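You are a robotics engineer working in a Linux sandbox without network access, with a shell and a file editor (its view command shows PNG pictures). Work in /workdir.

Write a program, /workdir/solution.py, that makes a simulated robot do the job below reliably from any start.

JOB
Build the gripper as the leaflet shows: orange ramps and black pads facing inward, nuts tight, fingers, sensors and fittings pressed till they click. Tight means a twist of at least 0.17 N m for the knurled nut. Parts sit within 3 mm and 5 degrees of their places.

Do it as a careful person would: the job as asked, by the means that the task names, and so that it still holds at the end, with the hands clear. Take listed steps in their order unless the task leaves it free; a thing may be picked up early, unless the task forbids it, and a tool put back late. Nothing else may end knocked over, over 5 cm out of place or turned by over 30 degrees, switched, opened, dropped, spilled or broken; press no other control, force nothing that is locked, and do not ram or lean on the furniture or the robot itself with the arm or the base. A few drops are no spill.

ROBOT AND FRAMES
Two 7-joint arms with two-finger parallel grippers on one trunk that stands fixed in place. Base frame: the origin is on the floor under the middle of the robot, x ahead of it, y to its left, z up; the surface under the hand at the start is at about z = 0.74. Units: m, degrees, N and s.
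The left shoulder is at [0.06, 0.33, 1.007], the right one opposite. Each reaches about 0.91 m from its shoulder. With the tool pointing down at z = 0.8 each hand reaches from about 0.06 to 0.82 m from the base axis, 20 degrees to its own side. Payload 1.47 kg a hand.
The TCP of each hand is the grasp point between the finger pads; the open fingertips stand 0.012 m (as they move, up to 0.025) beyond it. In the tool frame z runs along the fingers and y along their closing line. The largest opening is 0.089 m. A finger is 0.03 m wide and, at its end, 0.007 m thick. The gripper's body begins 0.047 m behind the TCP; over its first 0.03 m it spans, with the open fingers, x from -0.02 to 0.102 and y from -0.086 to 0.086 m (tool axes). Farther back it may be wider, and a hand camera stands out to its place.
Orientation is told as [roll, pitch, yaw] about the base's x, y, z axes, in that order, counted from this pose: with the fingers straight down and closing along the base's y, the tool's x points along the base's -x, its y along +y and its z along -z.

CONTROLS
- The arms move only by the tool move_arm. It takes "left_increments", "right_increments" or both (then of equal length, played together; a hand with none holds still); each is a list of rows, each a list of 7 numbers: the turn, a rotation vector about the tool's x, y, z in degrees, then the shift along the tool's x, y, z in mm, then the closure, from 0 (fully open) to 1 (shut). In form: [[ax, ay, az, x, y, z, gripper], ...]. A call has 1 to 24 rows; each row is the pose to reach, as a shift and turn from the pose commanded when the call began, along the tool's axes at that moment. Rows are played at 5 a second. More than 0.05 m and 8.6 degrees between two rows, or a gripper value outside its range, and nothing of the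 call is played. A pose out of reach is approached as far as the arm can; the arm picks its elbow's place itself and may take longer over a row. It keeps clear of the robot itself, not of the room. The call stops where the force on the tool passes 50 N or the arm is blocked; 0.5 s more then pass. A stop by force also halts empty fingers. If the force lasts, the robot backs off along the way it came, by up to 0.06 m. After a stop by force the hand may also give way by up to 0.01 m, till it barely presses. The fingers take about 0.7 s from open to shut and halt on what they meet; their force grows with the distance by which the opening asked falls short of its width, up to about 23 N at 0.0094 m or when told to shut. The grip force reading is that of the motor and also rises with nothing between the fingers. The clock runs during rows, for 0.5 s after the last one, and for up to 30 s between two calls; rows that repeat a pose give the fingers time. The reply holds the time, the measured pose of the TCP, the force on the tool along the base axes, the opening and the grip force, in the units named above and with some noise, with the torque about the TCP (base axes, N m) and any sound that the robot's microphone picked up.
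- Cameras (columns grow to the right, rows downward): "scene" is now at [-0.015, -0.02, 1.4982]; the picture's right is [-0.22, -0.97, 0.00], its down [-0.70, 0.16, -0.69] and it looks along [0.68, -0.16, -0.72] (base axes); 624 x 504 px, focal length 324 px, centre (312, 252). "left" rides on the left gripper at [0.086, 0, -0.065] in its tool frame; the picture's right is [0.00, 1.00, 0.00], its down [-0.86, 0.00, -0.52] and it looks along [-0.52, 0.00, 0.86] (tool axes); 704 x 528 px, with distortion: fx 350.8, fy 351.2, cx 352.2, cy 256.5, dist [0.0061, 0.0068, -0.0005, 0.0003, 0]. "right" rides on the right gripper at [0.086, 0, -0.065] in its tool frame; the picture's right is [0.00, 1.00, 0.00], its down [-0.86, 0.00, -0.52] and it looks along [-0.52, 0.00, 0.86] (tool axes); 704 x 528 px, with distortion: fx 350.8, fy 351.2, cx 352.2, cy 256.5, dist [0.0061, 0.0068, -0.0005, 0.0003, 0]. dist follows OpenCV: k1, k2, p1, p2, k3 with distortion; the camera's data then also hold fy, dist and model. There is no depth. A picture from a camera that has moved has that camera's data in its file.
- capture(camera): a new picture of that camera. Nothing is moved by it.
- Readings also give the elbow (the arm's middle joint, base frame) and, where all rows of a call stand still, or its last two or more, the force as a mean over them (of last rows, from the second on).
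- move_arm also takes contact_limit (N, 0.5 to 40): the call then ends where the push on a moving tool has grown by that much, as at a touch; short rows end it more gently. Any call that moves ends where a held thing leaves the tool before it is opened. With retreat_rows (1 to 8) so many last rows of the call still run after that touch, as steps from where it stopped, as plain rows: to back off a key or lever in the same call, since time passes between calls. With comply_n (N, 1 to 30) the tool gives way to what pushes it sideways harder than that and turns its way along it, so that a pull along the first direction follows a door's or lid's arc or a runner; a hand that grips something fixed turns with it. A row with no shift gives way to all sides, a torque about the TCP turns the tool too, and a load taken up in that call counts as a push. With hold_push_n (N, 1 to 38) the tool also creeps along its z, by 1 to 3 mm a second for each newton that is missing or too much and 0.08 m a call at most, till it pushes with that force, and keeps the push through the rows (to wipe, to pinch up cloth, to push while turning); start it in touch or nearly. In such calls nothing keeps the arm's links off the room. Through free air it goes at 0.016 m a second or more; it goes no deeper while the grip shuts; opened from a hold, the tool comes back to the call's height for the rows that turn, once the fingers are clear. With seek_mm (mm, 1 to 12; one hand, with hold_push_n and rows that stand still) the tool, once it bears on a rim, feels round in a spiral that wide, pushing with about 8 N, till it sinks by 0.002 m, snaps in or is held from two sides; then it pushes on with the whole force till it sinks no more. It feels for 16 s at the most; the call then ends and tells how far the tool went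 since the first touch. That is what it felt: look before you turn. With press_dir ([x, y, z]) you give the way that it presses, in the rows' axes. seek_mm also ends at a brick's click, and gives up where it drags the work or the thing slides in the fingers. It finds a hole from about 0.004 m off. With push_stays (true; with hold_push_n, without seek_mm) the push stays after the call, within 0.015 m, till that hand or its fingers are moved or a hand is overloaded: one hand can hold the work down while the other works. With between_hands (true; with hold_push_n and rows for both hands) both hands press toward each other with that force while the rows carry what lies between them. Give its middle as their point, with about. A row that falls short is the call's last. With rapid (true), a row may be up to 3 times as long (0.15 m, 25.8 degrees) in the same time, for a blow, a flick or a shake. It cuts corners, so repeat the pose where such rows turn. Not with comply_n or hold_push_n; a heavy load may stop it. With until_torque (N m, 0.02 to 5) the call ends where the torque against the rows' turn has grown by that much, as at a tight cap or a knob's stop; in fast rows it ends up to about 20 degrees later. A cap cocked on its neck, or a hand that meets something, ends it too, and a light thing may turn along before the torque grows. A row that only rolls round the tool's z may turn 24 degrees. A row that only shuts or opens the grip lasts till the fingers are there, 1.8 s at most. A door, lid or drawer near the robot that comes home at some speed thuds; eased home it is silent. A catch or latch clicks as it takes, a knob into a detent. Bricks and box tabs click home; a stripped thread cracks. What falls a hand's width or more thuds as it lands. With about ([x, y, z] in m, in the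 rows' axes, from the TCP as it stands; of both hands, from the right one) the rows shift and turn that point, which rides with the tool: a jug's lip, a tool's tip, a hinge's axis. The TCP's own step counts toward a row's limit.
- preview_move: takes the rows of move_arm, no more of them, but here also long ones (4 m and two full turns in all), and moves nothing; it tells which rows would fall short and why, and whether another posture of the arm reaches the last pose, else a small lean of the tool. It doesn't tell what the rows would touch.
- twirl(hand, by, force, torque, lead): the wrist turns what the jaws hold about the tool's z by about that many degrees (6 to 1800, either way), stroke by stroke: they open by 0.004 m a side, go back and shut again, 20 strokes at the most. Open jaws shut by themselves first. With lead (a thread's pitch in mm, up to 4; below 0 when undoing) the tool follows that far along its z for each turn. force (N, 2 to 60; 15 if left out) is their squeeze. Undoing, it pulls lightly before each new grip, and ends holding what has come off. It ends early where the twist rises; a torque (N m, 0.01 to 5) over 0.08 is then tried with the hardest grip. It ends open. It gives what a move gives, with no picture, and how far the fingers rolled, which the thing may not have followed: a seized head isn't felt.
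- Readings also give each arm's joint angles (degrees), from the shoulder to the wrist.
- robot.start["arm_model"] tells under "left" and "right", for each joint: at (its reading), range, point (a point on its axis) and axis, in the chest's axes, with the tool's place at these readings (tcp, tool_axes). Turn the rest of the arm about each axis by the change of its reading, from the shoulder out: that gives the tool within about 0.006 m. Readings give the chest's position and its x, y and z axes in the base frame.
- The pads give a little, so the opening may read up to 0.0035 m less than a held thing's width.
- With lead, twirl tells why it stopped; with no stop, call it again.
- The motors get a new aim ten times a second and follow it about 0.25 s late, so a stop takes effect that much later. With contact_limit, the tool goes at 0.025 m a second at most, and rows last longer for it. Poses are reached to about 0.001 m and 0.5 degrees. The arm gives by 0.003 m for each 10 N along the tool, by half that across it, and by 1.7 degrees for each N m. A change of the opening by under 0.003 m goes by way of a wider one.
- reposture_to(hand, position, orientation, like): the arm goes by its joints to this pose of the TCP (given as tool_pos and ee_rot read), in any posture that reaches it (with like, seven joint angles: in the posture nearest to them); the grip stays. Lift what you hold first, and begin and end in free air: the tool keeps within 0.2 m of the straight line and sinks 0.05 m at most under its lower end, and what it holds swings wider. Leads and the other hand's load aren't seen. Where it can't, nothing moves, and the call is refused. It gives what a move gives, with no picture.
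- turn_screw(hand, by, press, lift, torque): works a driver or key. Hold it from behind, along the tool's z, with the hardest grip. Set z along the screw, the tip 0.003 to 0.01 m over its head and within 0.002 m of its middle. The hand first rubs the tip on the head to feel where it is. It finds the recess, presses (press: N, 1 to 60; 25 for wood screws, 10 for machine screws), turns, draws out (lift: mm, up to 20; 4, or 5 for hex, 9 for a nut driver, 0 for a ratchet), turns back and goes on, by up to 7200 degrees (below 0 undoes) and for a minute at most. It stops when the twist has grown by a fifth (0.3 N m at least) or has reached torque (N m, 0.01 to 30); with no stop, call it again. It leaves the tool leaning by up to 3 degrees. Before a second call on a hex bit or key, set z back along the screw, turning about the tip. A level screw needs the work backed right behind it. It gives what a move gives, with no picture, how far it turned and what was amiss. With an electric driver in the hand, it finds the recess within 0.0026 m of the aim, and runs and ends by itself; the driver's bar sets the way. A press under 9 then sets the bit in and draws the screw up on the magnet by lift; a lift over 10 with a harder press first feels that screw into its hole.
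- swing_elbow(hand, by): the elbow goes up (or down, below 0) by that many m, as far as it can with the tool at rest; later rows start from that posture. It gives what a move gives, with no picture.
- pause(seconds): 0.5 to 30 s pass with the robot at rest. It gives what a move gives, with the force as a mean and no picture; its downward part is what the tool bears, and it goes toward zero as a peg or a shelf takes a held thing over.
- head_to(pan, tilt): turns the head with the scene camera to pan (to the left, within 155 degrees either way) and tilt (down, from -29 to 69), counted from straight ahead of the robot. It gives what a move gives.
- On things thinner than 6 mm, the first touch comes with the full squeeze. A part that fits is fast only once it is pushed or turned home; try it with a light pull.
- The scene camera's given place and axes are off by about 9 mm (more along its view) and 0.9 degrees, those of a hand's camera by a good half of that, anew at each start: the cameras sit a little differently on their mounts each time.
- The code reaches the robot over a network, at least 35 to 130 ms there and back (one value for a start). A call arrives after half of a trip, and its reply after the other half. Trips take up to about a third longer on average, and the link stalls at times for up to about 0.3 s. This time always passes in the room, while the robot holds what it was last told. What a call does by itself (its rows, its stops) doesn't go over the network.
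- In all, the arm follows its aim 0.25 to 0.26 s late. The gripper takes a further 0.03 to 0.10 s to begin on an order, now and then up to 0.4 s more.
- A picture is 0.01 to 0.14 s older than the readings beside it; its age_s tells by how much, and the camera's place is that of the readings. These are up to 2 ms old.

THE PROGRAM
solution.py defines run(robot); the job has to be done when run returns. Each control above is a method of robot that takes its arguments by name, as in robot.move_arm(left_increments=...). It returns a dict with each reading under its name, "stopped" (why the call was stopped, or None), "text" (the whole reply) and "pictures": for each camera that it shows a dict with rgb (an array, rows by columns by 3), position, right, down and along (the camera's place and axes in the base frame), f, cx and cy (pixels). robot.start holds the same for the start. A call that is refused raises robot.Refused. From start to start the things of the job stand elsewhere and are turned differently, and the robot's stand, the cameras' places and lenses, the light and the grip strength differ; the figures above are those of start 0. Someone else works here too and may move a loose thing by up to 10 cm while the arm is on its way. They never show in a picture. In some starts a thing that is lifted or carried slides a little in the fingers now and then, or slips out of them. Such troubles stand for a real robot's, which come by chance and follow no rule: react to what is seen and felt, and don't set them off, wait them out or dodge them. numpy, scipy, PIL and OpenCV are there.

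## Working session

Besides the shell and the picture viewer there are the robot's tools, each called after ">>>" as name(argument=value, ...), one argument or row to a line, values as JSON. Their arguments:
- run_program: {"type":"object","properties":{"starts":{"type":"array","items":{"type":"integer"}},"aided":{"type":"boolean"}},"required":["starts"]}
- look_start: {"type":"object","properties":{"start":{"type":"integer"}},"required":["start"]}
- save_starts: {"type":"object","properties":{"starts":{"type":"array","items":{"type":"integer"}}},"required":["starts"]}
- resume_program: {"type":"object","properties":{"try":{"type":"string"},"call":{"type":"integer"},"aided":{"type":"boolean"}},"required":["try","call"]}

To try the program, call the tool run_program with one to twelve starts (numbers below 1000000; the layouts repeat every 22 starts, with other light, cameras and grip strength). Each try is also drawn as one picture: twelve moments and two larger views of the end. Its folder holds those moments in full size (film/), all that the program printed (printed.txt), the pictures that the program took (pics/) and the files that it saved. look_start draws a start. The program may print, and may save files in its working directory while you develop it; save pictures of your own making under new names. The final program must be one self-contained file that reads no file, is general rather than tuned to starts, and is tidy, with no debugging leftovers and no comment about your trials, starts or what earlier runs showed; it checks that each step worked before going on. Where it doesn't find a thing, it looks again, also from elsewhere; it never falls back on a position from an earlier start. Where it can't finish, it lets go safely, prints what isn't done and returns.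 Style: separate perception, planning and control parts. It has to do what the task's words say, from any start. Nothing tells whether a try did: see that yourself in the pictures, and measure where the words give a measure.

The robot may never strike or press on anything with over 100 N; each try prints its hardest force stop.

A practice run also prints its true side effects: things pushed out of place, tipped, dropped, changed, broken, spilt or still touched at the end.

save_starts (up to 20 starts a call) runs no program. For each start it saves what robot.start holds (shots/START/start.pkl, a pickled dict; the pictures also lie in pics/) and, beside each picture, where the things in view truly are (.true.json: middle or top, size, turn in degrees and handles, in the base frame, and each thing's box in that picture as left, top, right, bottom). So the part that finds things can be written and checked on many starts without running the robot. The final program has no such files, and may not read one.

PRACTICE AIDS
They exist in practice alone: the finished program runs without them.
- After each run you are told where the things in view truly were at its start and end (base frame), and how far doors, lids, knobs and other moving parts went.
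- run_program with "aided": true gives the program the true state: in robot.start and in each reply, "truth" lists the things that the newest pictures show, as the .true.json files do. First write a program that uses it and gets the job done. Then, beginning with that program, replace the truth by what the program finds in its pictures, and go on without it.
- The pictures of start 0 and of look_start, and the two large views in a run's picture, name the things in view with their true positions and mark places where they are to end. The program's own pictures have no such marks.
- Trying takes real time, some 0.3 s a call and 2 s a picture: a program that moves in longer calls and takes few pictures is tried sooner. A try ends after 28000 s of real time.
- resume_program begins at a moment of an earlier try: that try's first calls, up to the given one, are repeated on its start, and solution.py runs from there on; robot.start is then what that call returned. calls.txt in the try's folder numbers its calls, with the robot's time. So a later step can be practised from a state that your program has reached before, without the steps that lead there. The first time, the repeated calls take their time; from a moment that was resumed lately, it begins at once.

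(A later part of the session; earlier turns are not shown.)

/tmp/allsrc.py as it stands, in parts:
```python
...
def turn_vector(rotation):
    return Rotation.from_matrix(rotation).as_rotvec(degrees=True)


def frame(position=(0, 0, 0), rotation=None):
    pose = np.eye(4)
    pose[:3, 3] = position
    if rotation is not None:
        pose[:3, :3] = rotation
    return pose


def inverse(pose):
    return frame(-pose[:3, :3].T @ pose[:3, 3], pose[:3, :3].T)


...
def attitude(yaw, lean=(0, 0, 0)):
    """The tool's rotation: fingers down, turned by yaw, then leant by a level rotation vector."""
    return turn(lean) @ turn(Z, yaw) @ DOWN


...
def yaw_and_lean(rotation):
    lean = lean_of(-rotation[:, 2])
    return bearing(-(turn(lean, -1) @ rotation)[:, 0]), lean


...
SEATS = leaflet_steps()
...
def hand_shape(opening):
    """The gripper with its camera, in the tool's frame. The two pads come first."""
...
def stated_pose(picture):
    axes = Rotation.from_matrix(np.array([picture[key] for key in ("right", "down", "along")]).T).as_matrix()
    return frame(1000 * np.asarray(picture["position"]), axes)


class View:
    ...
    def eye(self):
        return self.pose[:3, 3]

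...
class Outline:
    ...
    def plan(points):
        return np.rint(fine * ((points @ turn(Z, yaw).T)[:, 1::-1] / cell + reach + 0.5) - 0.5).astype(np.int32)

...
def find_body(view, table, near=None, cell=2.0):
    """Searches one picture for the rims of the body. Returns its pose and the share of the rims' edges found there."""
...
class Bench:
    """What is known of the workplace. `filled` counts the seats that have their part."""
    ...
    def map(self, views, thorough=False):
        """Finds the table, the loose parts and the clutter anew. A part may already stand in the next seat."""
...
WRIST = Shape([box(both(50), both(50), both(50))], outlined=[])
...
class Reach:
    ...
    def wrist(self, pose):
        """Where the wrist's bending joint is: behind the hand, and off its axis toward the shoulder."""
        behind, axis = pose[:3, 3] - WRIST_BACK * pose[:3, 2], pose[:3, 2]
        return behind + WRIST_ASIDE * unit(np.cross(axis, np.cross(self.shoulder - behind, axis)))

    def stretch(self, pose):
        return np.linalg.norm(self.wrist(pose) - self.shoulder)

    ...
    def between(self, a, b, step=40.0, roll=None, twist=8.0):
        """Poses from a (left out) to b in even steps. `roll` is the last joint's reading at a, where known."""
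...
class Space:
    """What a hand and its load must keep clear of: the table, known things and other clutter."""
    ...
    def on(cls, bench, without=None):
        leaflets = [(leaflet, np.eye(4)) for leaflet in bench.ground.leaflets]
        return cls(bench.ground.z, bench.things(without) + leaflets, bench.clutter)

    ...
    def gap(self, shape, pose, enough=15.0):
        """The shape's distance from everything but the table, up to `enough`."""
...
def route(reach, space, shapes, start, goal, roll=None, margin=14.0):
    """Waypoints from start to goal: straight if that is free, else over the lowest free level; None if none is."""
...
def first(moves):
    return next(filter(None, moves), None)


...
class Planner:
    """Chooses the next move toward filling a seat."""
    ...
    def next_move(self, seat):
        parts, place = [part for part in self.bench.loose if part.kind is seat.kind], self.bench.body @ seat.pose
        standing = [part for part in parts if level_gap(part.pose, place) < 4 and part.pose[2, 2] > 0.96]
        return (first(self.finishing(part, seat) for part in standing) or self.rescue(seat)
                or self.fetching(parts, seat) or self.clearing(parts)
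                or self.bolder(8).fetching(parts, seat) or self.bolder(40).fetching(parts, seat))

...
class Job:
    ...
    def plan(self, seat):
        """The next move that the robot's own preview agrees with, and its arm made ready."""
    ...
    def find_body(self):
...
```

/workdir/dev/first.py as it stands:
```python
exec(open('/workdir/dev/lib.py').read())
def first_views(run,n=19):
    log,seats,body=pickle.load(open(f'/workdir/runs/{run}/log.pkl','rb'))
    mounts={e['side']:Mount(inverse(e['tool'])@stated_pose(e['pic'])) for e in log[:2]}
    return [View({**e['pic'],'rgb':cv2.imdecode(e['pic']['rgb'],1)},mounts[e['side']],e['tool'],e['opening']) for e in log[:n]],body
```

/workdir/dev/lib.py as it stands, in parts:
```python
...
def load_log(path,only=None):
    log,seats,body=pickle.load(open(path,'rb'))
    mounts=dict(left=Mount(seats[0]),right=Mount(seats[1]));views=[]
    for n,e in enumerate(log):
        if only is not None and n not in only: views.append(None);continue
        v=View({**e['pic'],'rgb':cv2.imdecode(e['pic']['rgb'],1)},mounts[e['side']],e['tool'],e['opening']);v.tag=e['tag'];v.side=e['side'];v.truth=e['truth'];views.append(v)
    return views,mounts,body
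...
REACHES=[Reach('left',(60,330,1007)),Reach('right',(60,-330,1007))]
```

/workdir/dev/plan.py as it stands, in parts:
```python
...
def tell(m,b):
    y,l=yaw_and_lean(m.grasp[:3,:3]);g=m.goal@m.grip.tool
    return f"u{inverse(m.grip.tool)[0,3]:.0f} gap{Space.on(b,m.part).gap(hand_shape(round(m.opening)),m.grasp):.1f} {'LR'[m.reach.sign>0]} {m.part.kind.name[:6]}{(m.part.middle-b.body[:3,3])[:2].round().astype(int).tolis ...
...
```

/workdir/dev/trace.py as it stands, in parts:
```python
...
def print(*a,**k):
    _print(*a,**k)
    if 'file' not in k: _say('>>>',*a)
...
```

View /tmp/show.png

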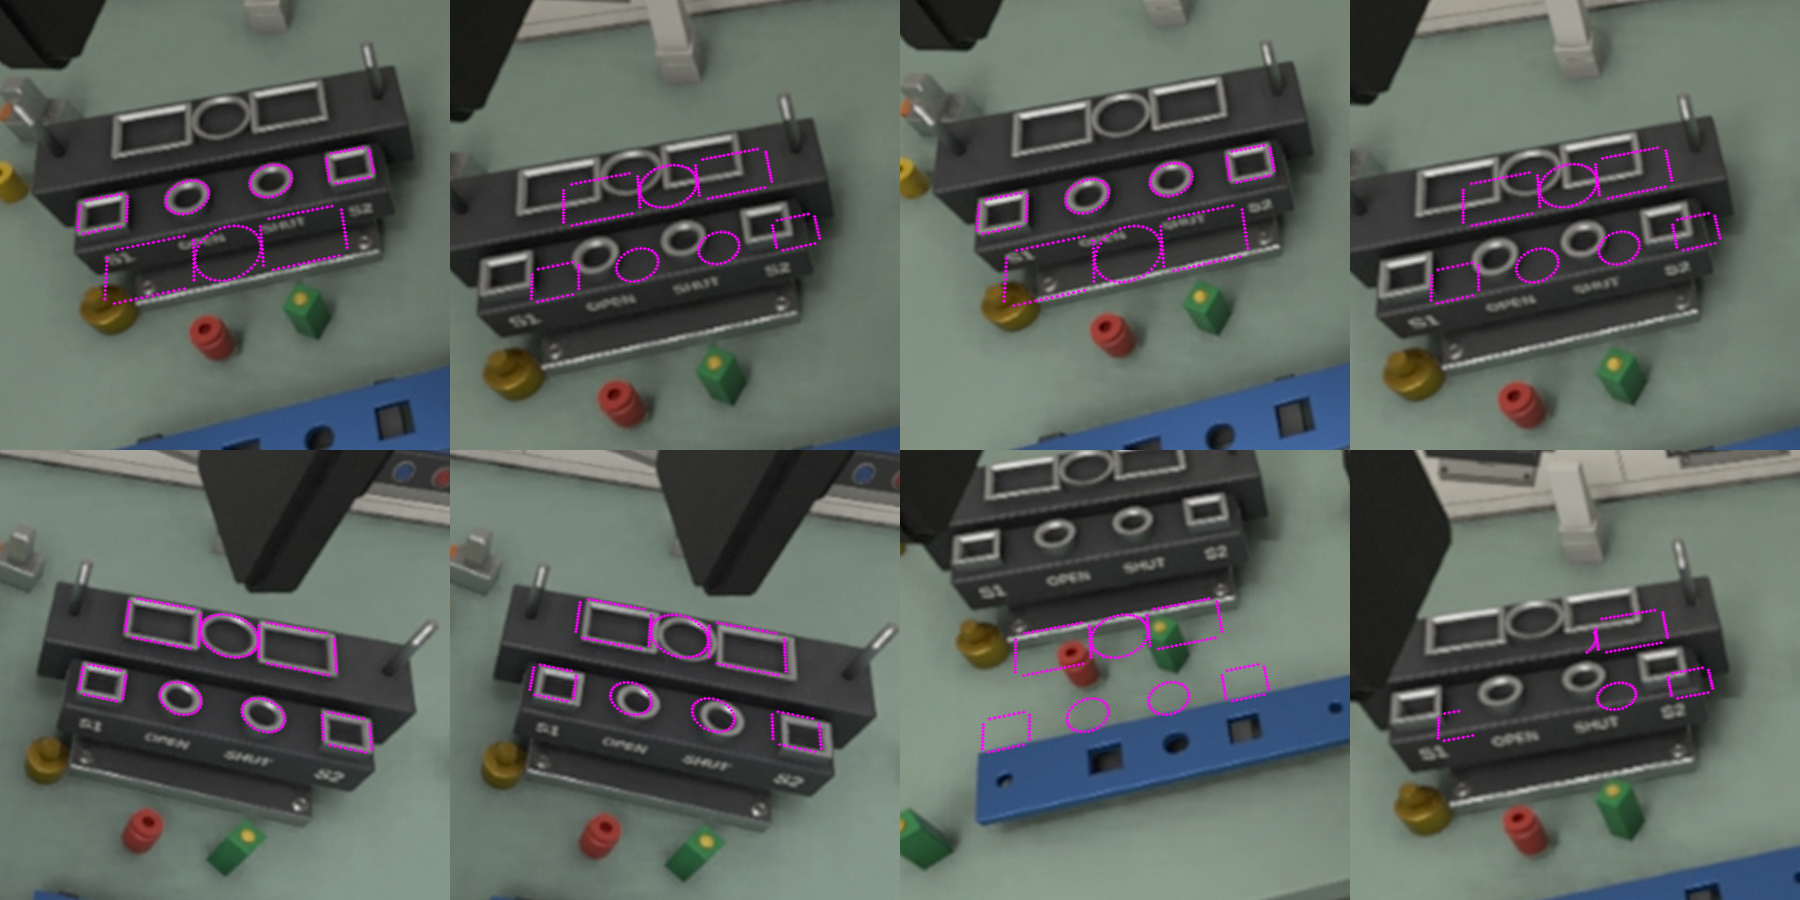

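```bash
cd /workdir && cat > /tmp/v.py <<'EOF'
exec(open('/workdir/dev/first.py').read())
import time
E=[]
for f in sorted(glob.glob('/workdir/runs/03[14]*/log.pkl')+glob.glob('/workdir/runs/029*/log.pkl')):
    run=f.split('/')[-2]
    if run.endswith('221'): continue
    log,seats,body=pickle.load(open(f,'rb'));out=[]
    for e,seat in zip(log[:2],seats):
        st=inverse(e['tool'])@stated_pose(e['pic']);d=inverse(st)@seat;out.append(np.r_[d[:3,3],turn_vector(d[:3,:3])]);E.append(out[-1])
    views,_=first_views(run,3);t=time.time();B,s=find_body(views[2],740)
    print(run,np.round(out[0],1),np.round(out[1],1),'first',(B-body)[:3,3].round(),round(s,2),f'{time.time()-t:.1f}s')
print(np.std(E,0),np.abs(E).max(0))
EOF
python /tmp/v.py
```

```text
029_start1 [-4.6  0.4  2.   0.4  0.1 -0.2] [ 0.7  0.6 12.3  0.1  0.4 -0.2] first [-6. -2. 10.] 0.99 1.6s
029_start10 [-3.   6.1 -6.4 -0.3 -0.3  0.5] [-5.3 -4.2 -2.9  0.3  0.2 -0.3] first [8. 2. 1.] 0.99 1.7s
029_start11 [  6.   -0.4 -14.8  -0.    0.2  -0.2] [-4.   4.4  3.1 -0.2  0.2  0.1] first [-6.  4.  0.] 0.97 1.9s
029_start2 [ 2.9 -0.7  6.1 -0.3 -0.5 -0. ] [ 0.6  3.9 -0.   0.1  0.2  0.1] first [-4. -1. -1.] 0.96 1.8s
029_start3 [-0.2 -4.5  0.4  0.4  0.1 -0.5] [ 0.3  3.7  3.   0.2 -0.   0.6] first [-5.  1.  1.] 0.99 1.9s
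029_start6 [-1.1  1.4  3.6  0.3  0.3  0.2] [ -4.8  -1.  -16.5  -0.5  -0.3   0.5] first [  6.   5. -14.] 0.97 1.8s
029_start8 [-0.   1.9 -7.4 -0.3 -0.   0.3] [ 1.6 -1.1 10.1 -0.1  0.2 -0.2] first [-5. -1.  9.] 0.98 1.9s
029_start9 [ 3.7 -2.6  8.   0.  -0.3  0.3] [-0.1 -3.4 -2.9 -0.1  0.2  0.1] first [ 2. -3.  1.] 0.91 2.0s
031_start11 [  5.6  -0.4 -14.7  -0.    0.3  -0.2] [-3.8  4.5  3.3 -0.2  0.2  0.1] first [-6.  4. -0.] 0.97 2.0s
031_start12 [  0.5   1.5 -10.1   0.5   0.2   0.2] [ 0.3  6.4  7.3  0.3  0.1 -0.3] first [-7.  1.  3.] 0.99 1.7s
031_start13 [-4.4  4.3 -3.7 -0.3 -0.  -0. ] [ 5.7 -3.1  2.6 -0.  -0.4 -0. ] first [-1. -4.  5.] 0.96 1.7s
031_start14 [-1.6  2.4  0.6  0.1  0.5  0. ] [-2.5  2.2 -0.4 -0.1  0.3  0.1] first [-3.  1. -2.] 0.94 1.7s
031_start15 [-1.1 -0.4 -4.8 -0.3 -0.3 -0.5] [ 1.8  5.8  1.2 -0.1 -0.3 -0.1] first [-6.  1. -2.] 0.98 1.7s
031_start16 [-4.8  4.7 -5.  -0.4  0.8 -0.1] [-0.3 -2.   6.   0.3  0.4  0. ] first [-1. -2.  9.] 0.94 1.8s
031_start17 [-1.   4.7 -4.3  0.1  0.4  0. ] [-3.8  0.7 11.  -0.  -0.4  0.3] first [-6.  8.  9.] 0.99 1.8s
031_start18 [ 0.8 -1.7 11.   0.1  0.6  0.5] [ 1.6 -0.4 -4.3 -0.4  0.4 -0.3] first [-0. -4. -5.] 0.96 1.8s
031_start19 [-0.4  1.1  7.8 -0.4  0.3  0.1] [ 4.1  4.1  4.1 -0.2 -0.3  0.2] first [-8. -1.  2.] 0.97 1.8s
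031_start20 [ 4.8  3.3 -5.6  0.1  0.3 -0.7] [ 0.8 -1.6 -1.2 -0.1 -0.5  0.2] first [0. 2. 1.] 0.99 1.8s
034_start220 [ 8.4  1.9  1.5 -0.5 -0.1 -0.2] [-0.8 -3.5 12.4 -0.6 -0.1 -0.1] first [-5.  3. 10.] 0.96 1.7s
034_start222 [ 4.  -2.2  4.2  0.1  0.4 -0.4] [ 2.  -1.8 -7.2 -0.5 -0.5  0.4] first [ 2.  0. -6.] 0.96 1.8s
034_start223 [-3.5  4.1  3.6  0.1 -0.1  0.6] [ 3.8  3.4  1.9 -0.  -0.3 -0.1] first [-5. -1.  1.] 0.99 1.8s
034_start224 [-2.  -0.4  7.1 -0.3 -0.4  0.4] [-2.  -1.1 -5.7  0.2  0.5 -0.6] first [ 5. -3. -3.] 0.98 1.8s
034_start225 [-3.1 -0.5  3.8 -0.5  0.  -0.1] [ 2.9  0.2  0.4 -0.5  0.   0.1] first [-4. -2. -1.] 0.99 1.8s
034_start226 [ 6.2  2.5 -1.8  0.   0.1  0.6] [-1.  -3.1 -0.3 -0.3 -0.2 -0.1] first [2. 2. 1.] 0.99 1.8s
034_start227 [-4.3  1.8  6.2 -0.5  0.5  0.3] [ 3.8  0.1  0.1  0.3  0.2 -0.1] first [-1. -5.  2.] 0.97 1.7s
034_start228 [-3.1  2.5 -6.7 -0.7  0.2 -0.5] [ 3.1 -5.5 -5.8 -0.2 -0.  -0.3] first [ 5. -5. -1.] 0.94 1.7s
034_start229 [ 1.  -1.9  5.8 -0.6  0.7 -0.1] [ 3.2  5.2  4.1 -0.3  0.  -0. ] first [-10.  -1.   0.] 0.97 1.7s
034_start230 [-7.2  5.5  3.9  0.6 -0.1 -0.2] [-4.5 -2.7  1.  -0.1  0.1 -0.6] first [2. 3. 2.] 0.98 1.7s
034_start241 [-1.3 -2.3 -6.5 -0.4 -0.1  0.6] [ 3.5 -3.4 -7.  -0.1 -0.2 -0.1] first [ 4. -4. -3.] 0.96 1.8s
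[3.44 3.05 6.54 0.3  0.31 0.31] [ 8.4   6.38 16.46  0.67  0.76  0.7 ]
```

```bash
cd /workdir && grep -n "" runs/034_start230/calls.txt | sed -n 40,56p | cut -c1-260; grep -n "MOVE\|MAP\|>>>" runs/034_start230/trace.txt | head -8 | cut -c1-260; ls runs/034_start230/film runs/034_start230/pics | head -40
```

```text
40:40 67.3 s capture
41:41 70.1 s move_arm
42:42 70.1 s capture
43:43 88.1 s move_arm
44:44 92.3 s move_arm
45:45 95.0 s reposture_to
46:46 95.1 s preview_move
47:47 99.0 s move_arm
48:48 100.6 s move_arm
49:49 104.8 s move_arm
50:50 106.6 s reposture_to
51:51 111.6 s move_arm
52:52 112.4 s move_arm
53:53 112.5 s capture
54:54 114.5 s move_arm
55:55 114.5 s capture
56:56 117.3 s move_arm
5:  70.1 MAP 16 views (to #18) body [629.98 -90.2  739.91] 0.03: 14/14 [] filled 0
6:  70.1 MOVE piston: right piston at [ 35.71 113.25  11.4 ] up1.00 w22/32 lean0 u0 way st625/546 roll-7/1 -> seat
9:  99.0 >>> piston: the right hand was held up: stopped in row 17 (right hand): the force on the tool passed its limit at 50 N (the readings are from after the stop); the commanded pose is now the measured one
35: 164.7 MAP 16 views (to #34) body [629.98 -90.2  739.91] 0.03: 14/14 [] filled 0
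36: 164.7 MOVE piston: right piston at [ 35.83 113.18  11.4 ] up1.00 w22/32 lean0 u0 way st625/546 roll-7/1 -> seat
51: 200.4 MOVE left jaw: right jaw at [-95.3   51.62  18.5 ] up1.00 w12/22 lean0 u0 way st484/561 roll67/-42 -> seat
67: 227.8 MOVE right jaw: right jaw at [129.92 -18.06  18.5 ] up1.00 w12/22 lean20 u-9 way st589/469 roll-19/-51 -> [-162.63  169.04    0.  ]
76: 247.2 >>> right jaw: the fingers didn't close on the part
runs/034_start230/film:
00_0s.png
01_36s.png
02_88s.png
03_112s.png
04_162s.png
05_235s.png
06_326s.png
07_457s.png
08_704s.png
09_857s.png
10_1003s.png
11_1170s.png

runs/034_start230/pics:
000_left.json
000_left.png
000_right.json
000_right.png
000_scene.json
000_scene.png
001_left.json
001_left.png
002_right.json
002_right.png
007_right.json
007_right.png
010_right.json
010_right.png
013_right.json
013_right.png
015_right.json
015_right.png
018_right.json
018_right.png
020_right.json
020_right.png
023_right.json
023_right.png
025_right.json
```

```bash
cd /workdir && cat > solution.py <<'EOF'
import cv2
def run(robot):
    print(robot.start['text'])
    robot.head_to(pan=0,tilt=46)
    for c in ('scene','right'): robot.capture(camera=c)
EOF
cat > /tmp/v.py <<'EOF'
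exec(open('/workdir/dev/plan.py').read().split('def simulate')[0])
views,mounts,body=load_log('/workdir/runs/034_start230/log.pkl',range(3,19));vs=[v for v in views if v]
b=Bench(body);b.map(vs);P=Planner(b,REACHES);m=P.next_move(SEATS[0]);print(tell(m,b))
home=frame((450,-560,980),attitude(-170));h=[(hand_shape(89),np.eye(4))];sp=Space.on(b)
w=route(m.reach,sp,h,home,m.hover);print([x[:3,3] for x in w]);poses=[home]
for x in w: poses+=m.reach.between(poses[-1],x)
for i,p in enumerate(poses): print(i,p[:3,3],round(yaw_and_lean(p[:3,:3])[0]),round(m.reach.stretch(p)),round(sp.gap(h[0][0],p,60),1),round(sp.gap(WRIST,frame(m.reach.wrist(p)),90)))
print([l.points[[0,1]] for l in b.ground.leaflets])
EOF
python /tmp/v.py
```

```text
u0 gap15.0 R piston[36, 113] w22+10 lean0 st625/549 roll-7/1 c3.6
[array([665.69,  23.05, 836.33])]
0 [ 450. -560.  980.] -170 436 60 90
1 [ 463.48 -523.56  971.02] -167 427 60 90
2 [ 476.96 -487.12  962.04] -164 421 60 90
3 [ 490.44 -450.68  953.06] -161 418 60 90
4 [ 503.92 -414.24  944.08] -157 419 60 90
5 [ 517.4 -377.8  935.1] -154 422 60 90
6 [ 530.88 -341.36  926.12] -151 429 60 90
7 [ 544.36 -304.92  917.15] -148 438 60 90
8 [ 557.85 -268.48  908.17] -145 451 60 90
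9 [ 571.33 -232.04  899.19] -142 466 60 90
10 [ 584.81 -195.6   890.21] -139 484 60.0 90
11 [ 598.29 -159.16  881.23] -136 504 43.4 90
12 [ 611.77 -122.72  872.25] -132 526 34.4 90
13 [625.25 -86.28 863.27] -129 549 40.4 90
14 [638.73 -49.84 854.29] -126 575 16.4 90
15 [652.21 -13.39 845.31] -123 602 23.2 90
16 [665.69  23.05 836.33] -120 630 32.2 90
[array([[ 819.98, -312.7 ,  739.91],
       [ 819.98,  124.8 ,  739.91]]), array([[ 819.98, -555.2 ,  739.91],
       [ 819.98, -500.2 ,  739.91]])]
```

>>> resume_program(
  try="034_start230",
  call=47,
  aided=true,
)

```text
start 230: the program ran to its end; ended at 100 s after 3 calls; force stops 1, the hardest at 50 N; side effects: none; picture: runs/035_start230/film.png
truly, at the start (base frame, m): brass piston middle [0.666, 0.023, 0.752], turned 25.0 degrees; guide bar middle [0.473, -0.068, 0.757], turned -86.0 degrees; sliding jaw middle [0.76, -0.108, 0.758], turned 145.0 degrees; spacer bush middle [0.695, -0.19, 0.748], turned -175.0 degrees; sliding jaw middle [0.535, -0.039, 0.758], turned -13.0 degrees; spacer bush middle [0.561, 0.105, 0.748], turned 123.0 degrees; gripper finger middle [0.541, -0.132, 0.766], turned -52.0 degrees; knurled nut middle [0.554, 0.048, 0.748], turned 179.0 degrees; jaw sensor middle [0.763, -0.014, 0.754], turned -27.0 degrees; blue air fitting middle [0.524, 0.131, 0.753], turned 173.0 degrees; gripper finger middle [0.711, -0.231, 0.766], turned -166.0 degrees; knurled nut middle [0.746, -0.175, 0.748], turned -116.0 degrees; jaw sensor middle [0.634, 0.131, 0.754], turned 128.0 degrees; red air fitting middle [0.719, -0.351, 0.753], turned 146.0 degrees; yellow fuse plug middle [0.55, -0.46, 0.753], turned -90.0 degrees; blue relay middle [0.62, -0.46, 0.76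], turned -90.0 degrees
truly, at the end (base frame, m): brass piston middle [0.666, 0.023, 0.752], turned 25.0 degrees; guide bar middle [0.473, -0.068, 0.757], turned -86.0 degrees; sliding jaw middle [0.76, -0.108, 0.758], turned 145.0 degrees; spacer bush middle [0.695, -0.19, 0.748], turned -175.0 degrees; sliding jaw middle [0.535, -0.039, 0.758], turned -13.0 degrees; spacer bush middle [0.561, 0.105, 0.748], turned 123.0 degrees; gripper finger middle [0.541, -0.132, 0.766], turned -52.0 degrees; knurled nut middle [0.554, 0.048, 0.748], turned 179.0 degrees; jaw sensor middle [0.763, -0.014, 0.754], turned -27.0 degrees; blue air fitting middle [0.524, 0.131, 0.753], turned 173.0 degrees; gripper finger middle [0.711, -0.231, 0.766], turned -166.0 degrees; knurled nut middle [0.746, -0.175, 0.748], turned -116.0 degrees; jaw sensor middle [0.634, 0.131, 0.754], turned 128.0 degrees; red air fitting middle [0.719, -0.351, 0.753], turned 146.0 degrees; gripper leaflet middle [0.914, -0.094, 0.873], turned -91.0 degrees; battery cover middle [0.685, 0.6, 0.749], turned -90.0 degrees
time: 99.0
left_tool_pos: [0.4496, 0.56, 0.9803]
left_ee_rot: [0.2, -0.3, 169.9]
left_ft_force: [0.0, -0.3, 0.3]
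left_moment: [0.02, -0.01, 0.02]
left_grip_width: 0.0887
left_grip_force: 0.0
left_joint angles: [-124.9, 21.6, 102.8, 117.6, -22.6, 69.3, -22.8]
left_elbow: [0.0456, 0.4388, 1.2829]
right_tool_pos: [0.6519, -0.0076, 0.849]
right_ee_rot: [-0.4, -0.8, -121.9]
right_ft_force: [-0.2, 0.0, 0.3]
right_moment: [0.0, 0.01, -0.01]
right_grip_width: 0.0349
right_grip_force: 0.1
right_joint angles: [3.2, 59.2, 48.9, 61.5, -41.7, 76.3, -11.8]
right_elbow: [0.3286, -0.2759, 1.1269]
right joints allow a turn about the tool's z of: [200.0, -170.0]
chest position: [-0.0, 0.0001, 1.0069]
chest axes: [[1.0, 0.0001, -0.0001], [-0.0001, 1.0, 0.0], [0.0001, 0.0, 1.0]]
head pan, tilt: [-11.1, 51.1]
stops so far: 1, the hardest at 50 N
stopped in row 17 (right hand): the force on the tool passed its limit at 50 N (the readings are from after the stop); the commanded pose is now the measured one
```

```bash
cd /workdir && cat dev/where.py; for r in 224 226 227 230 241; do echo == $r; grep -B5 -E ">>> .*(fingers met|didn't close)" runs/034_start$r/trace.txt | grep -v reposture | cut -c1-200; done; python dev/where.py 034_start224 "knurled nut"; python dev/where.py 034_start226 "spacer bush"; python dev/where.py 034_start226 "guide bar"; python dev/where.py 034_start227 "spacer bush"; python dev/where.py 034_start230 "sliding jaw"; python dev/where.py 034_start241 "knurled nut"
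```

```text
# where.py RUN NAME: true places of such things whenever they change
import pickle,sys,numpy as np
log,_,body=pickle.load(open(f'/workdir/runs/{sys.argv[1]}/log.pkl','rb'));seen=[]
for n,e in enumerate(log):
    for t in e['truth'] or []:
        if sys.argv[2] in t['name']:
            c=(np.array(t['centre'])*1000-body[:3,3]).round()
            k=[s for s in seen if np.linalg.norm(c-s[0])<3]
            if k: k[0][3]=n
            else: seen.append([c,t.get('tilt'),(n,e['tag']),None])
for s in seen: print(*s)
== 224
 624.0 MOVE right nut: left nut at [127.51 192.11   8.  ] up1.00 w25/35 lean10 u-2 way st599/395 roll22/-71 -> [-150.  160.    0.]
 641.6    locate #72  d[-0.2  -0.52] a0.0 like 0.94 edge 0.92 j[-11  60  46  64 -44  61  19]
 646.3      l move_arm {'contact_limit': 4} rel.aim [  0.83   5.01 -66.97] F[-0.8 -0.6  1. ] w35.3 g0.0 stopped in row 20 (left hand): TOUCH 
 647.5   avoid left [124.36 192.39  27.86] ()
 653.3 >>> right nut: the fingers met something on their way to the part
== 226
 410.4 MOVE left bush: left bush at [-160. -160.    8.] up1.00 w16/26 lean0 u0 way st555/547 roll3/-29 -> seat
 426.0    locate #70  d[-0.49  1.16] a0.0 like 1.00 edge 1.00 j[-107  -44  147   83   25   61  -34]
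 430.7      l move_arm {'contact_limit': 4} rel.aim [  2.32   2.93 -71.01] F[ 0.6 -0.4  0.8] w26.1 g0.2 stopped in row 19 (left hand): TOUCH 
 431.9   avoid left [-160.49 -158.84   27.95] ()
 437.6 >>> left bush: the fingers met something on their way to the part
--
 599.9    seated #96 right bush n1 d[0.33 0.17 0.  ] a0.0 edge 0.95
 599.9 MOVE guide bar: left guide bar at [-149.93    0.26   16.95] up1.00 w36/46 lean1 u0 way st448/582 roll-29/-38 -> seat
 613.7    locate #97  d[ 0.06 -0.05] a0.1 like 0.98 edge 1.00 j[-99 -28 133 113  26  50 -70]
 619.5   avoid left [-150.26    0.22   39.16] ()
 625.3 >>> guide bar: the fingers met something on their way to the part
== 227
 310.9    seated #51 right jaw n1 d[-0.03  0.44  0.  ] a0.5 edge 0.88
 310.9 MOVE left bush: right bush at [48.13 90.23  8.  ] up1.00 w16/26 lean0 u0 way st603/556 roll2/-27 -> seat
 319.1    locate #52  d[-0.24 -0.34] a0.0 like 0.98 edge 0.97 j[  3  57  39  63 -34  71  -6]
 325.5    grip 0.0 g21.4 F[ 0.5 -0.1 -0.1]
 325.5   avoid right [47.89 89.9  27.95] ()
 331.5 >>> left bush: the fingers didn't close on the part
== 230
 241.2      r move_arm {} F[-0.2 -0.1  0.7] w0.0 g21.4  {'stops so far': '1, the hardest at 50 N'}
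 241.2    grip 0.0 g21.4 F[-0.2 -0.1  0.7]
 241.2   avoid right [123.65 -22.24  45.12] ()
 242.8      r move_arm {} F[ 0.2  0.9 -0.3] w22.0 g0.0  {'stops so far': '1, the hardest at 50 N'}
 247.2      r move_arm {'contact_limit': 10} rel.aim [ 0.85  0.3  64.74] F[-0.5 -0.1  1.4] w22.0 g0.0  {'stops so far': '1, the hardest at 50 N'}
 247.2 >>> right jaw: the fingers didn't close on the part
== 241
 323.9 MOVE left nut: left nut at [109.36 185.99   8.  ] up1.00 w25/35 lean0 u0 way st628/571 roll-7/5 -> seat
 337.1    locate #47  d[ 0.48 -0.09] a0.0 like 0.92 edge 0.90 j[ -4  67  48  46 -44  80 -15]
 343.9    grip 0.0 g19.5 F[0.3 0.1 0.2]
 343.9   avoid left [109.84 185.9   28.85] ()
 349.9 >>> left nut: the fingers didn't close on the part
[127. 192.   8.] 0 (0, '') 90
[-134. -242.    8.] 0 (0, '') 68
[  0.  79. 109.] 0 (69, 'held') None
[ 0. 76. 88.] 0 (70, 'held') None
[ 0. 76. 82.] 0 (71, 'seat') 130
[-159.  119.   43.] 1 (91, 'held') None
[-160.  119.    8.] 0 (92, 'locate') 93
[ -1. -76. 110.] 1 (94, 'held') None
[  0. -76.  82.] 0 (95, 'seat') 130
[  19. -175.    8.] 0 (0, '') 93
[ 85. -49.   8.] 0 (0, '') 68
[-160. -159.   44.] 0 (69, 'held') None
[-161. -159.    8.] 0 (70, 'locate') 88
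[ -3.  78. 106.] 0 (89, 'held') None
[ 0. 76. 60.] 0 (90, 'held') 160
[ -1. -72. 110.] 0 (94, 'held') None
[  0. -76.  60.] 0 (95, 'held') 153
[-150.    0.   17.] 0 (0, '') 115
[  2.   1. 108.] 1 (116, 'held') None
[ 0.  0. 71.] 1 (117, 'held') 165
[48. 90.  8.] 0 (0, '') 52
[-80. -84.   8.] 0 (0, '') 70
[106. 101.   8.] 0 (53, '') 75
[  2.  78. 109.] 0 (71, 'held') None
[ 0. 75. 60.] 0 (72, 'held') 126
[-69. 129.  41.] 0 (76, 'held') None
[-70. 131.   8.] 0 (77, 'locate') 78
[  1. -78. 110.] 0 (79, 'held') None
[  0. -77.  60.] 0 (80, 'held') 120
[130. -18.  18.] 0 (0, '') 43
[-95.  51.  18.] 0 (0, '') 40
[ 0. 29. 90.] 0 (41, 'held') None
[ 0. 29. 70.] 0 (42, 'seat') 120
[97. 70. 18.] 0 (44, '') 61
[-162.  181.   53.] 0 (62, 'held') None
[-159.  178.   18.] 0 (63, 'locate') 64
[ -1. -31.  93.] 0 (65, 'held') None
[ -1. -30.  71.] 2 (66, 'held') 120
[109. 186.   8.] 0 (0, '') 47
[  25. -220.    8.] 0 (0, '') 65
[86. 96.  8.] 0 (48, '') 69
[  0.  76. 108.] 1 (66, 'held') None
[ 0. 76. 82.] 0 (67, 'seat') 109
[-110.  121.   46.] 0 (70, 'held') None
[-109.  120.    8.] 0 (71, 'locate') 72
[  0. -76. 108.] 1 (73, 'held') None
[  0. -76.  82.] 0 (74, 'seat') 109
```

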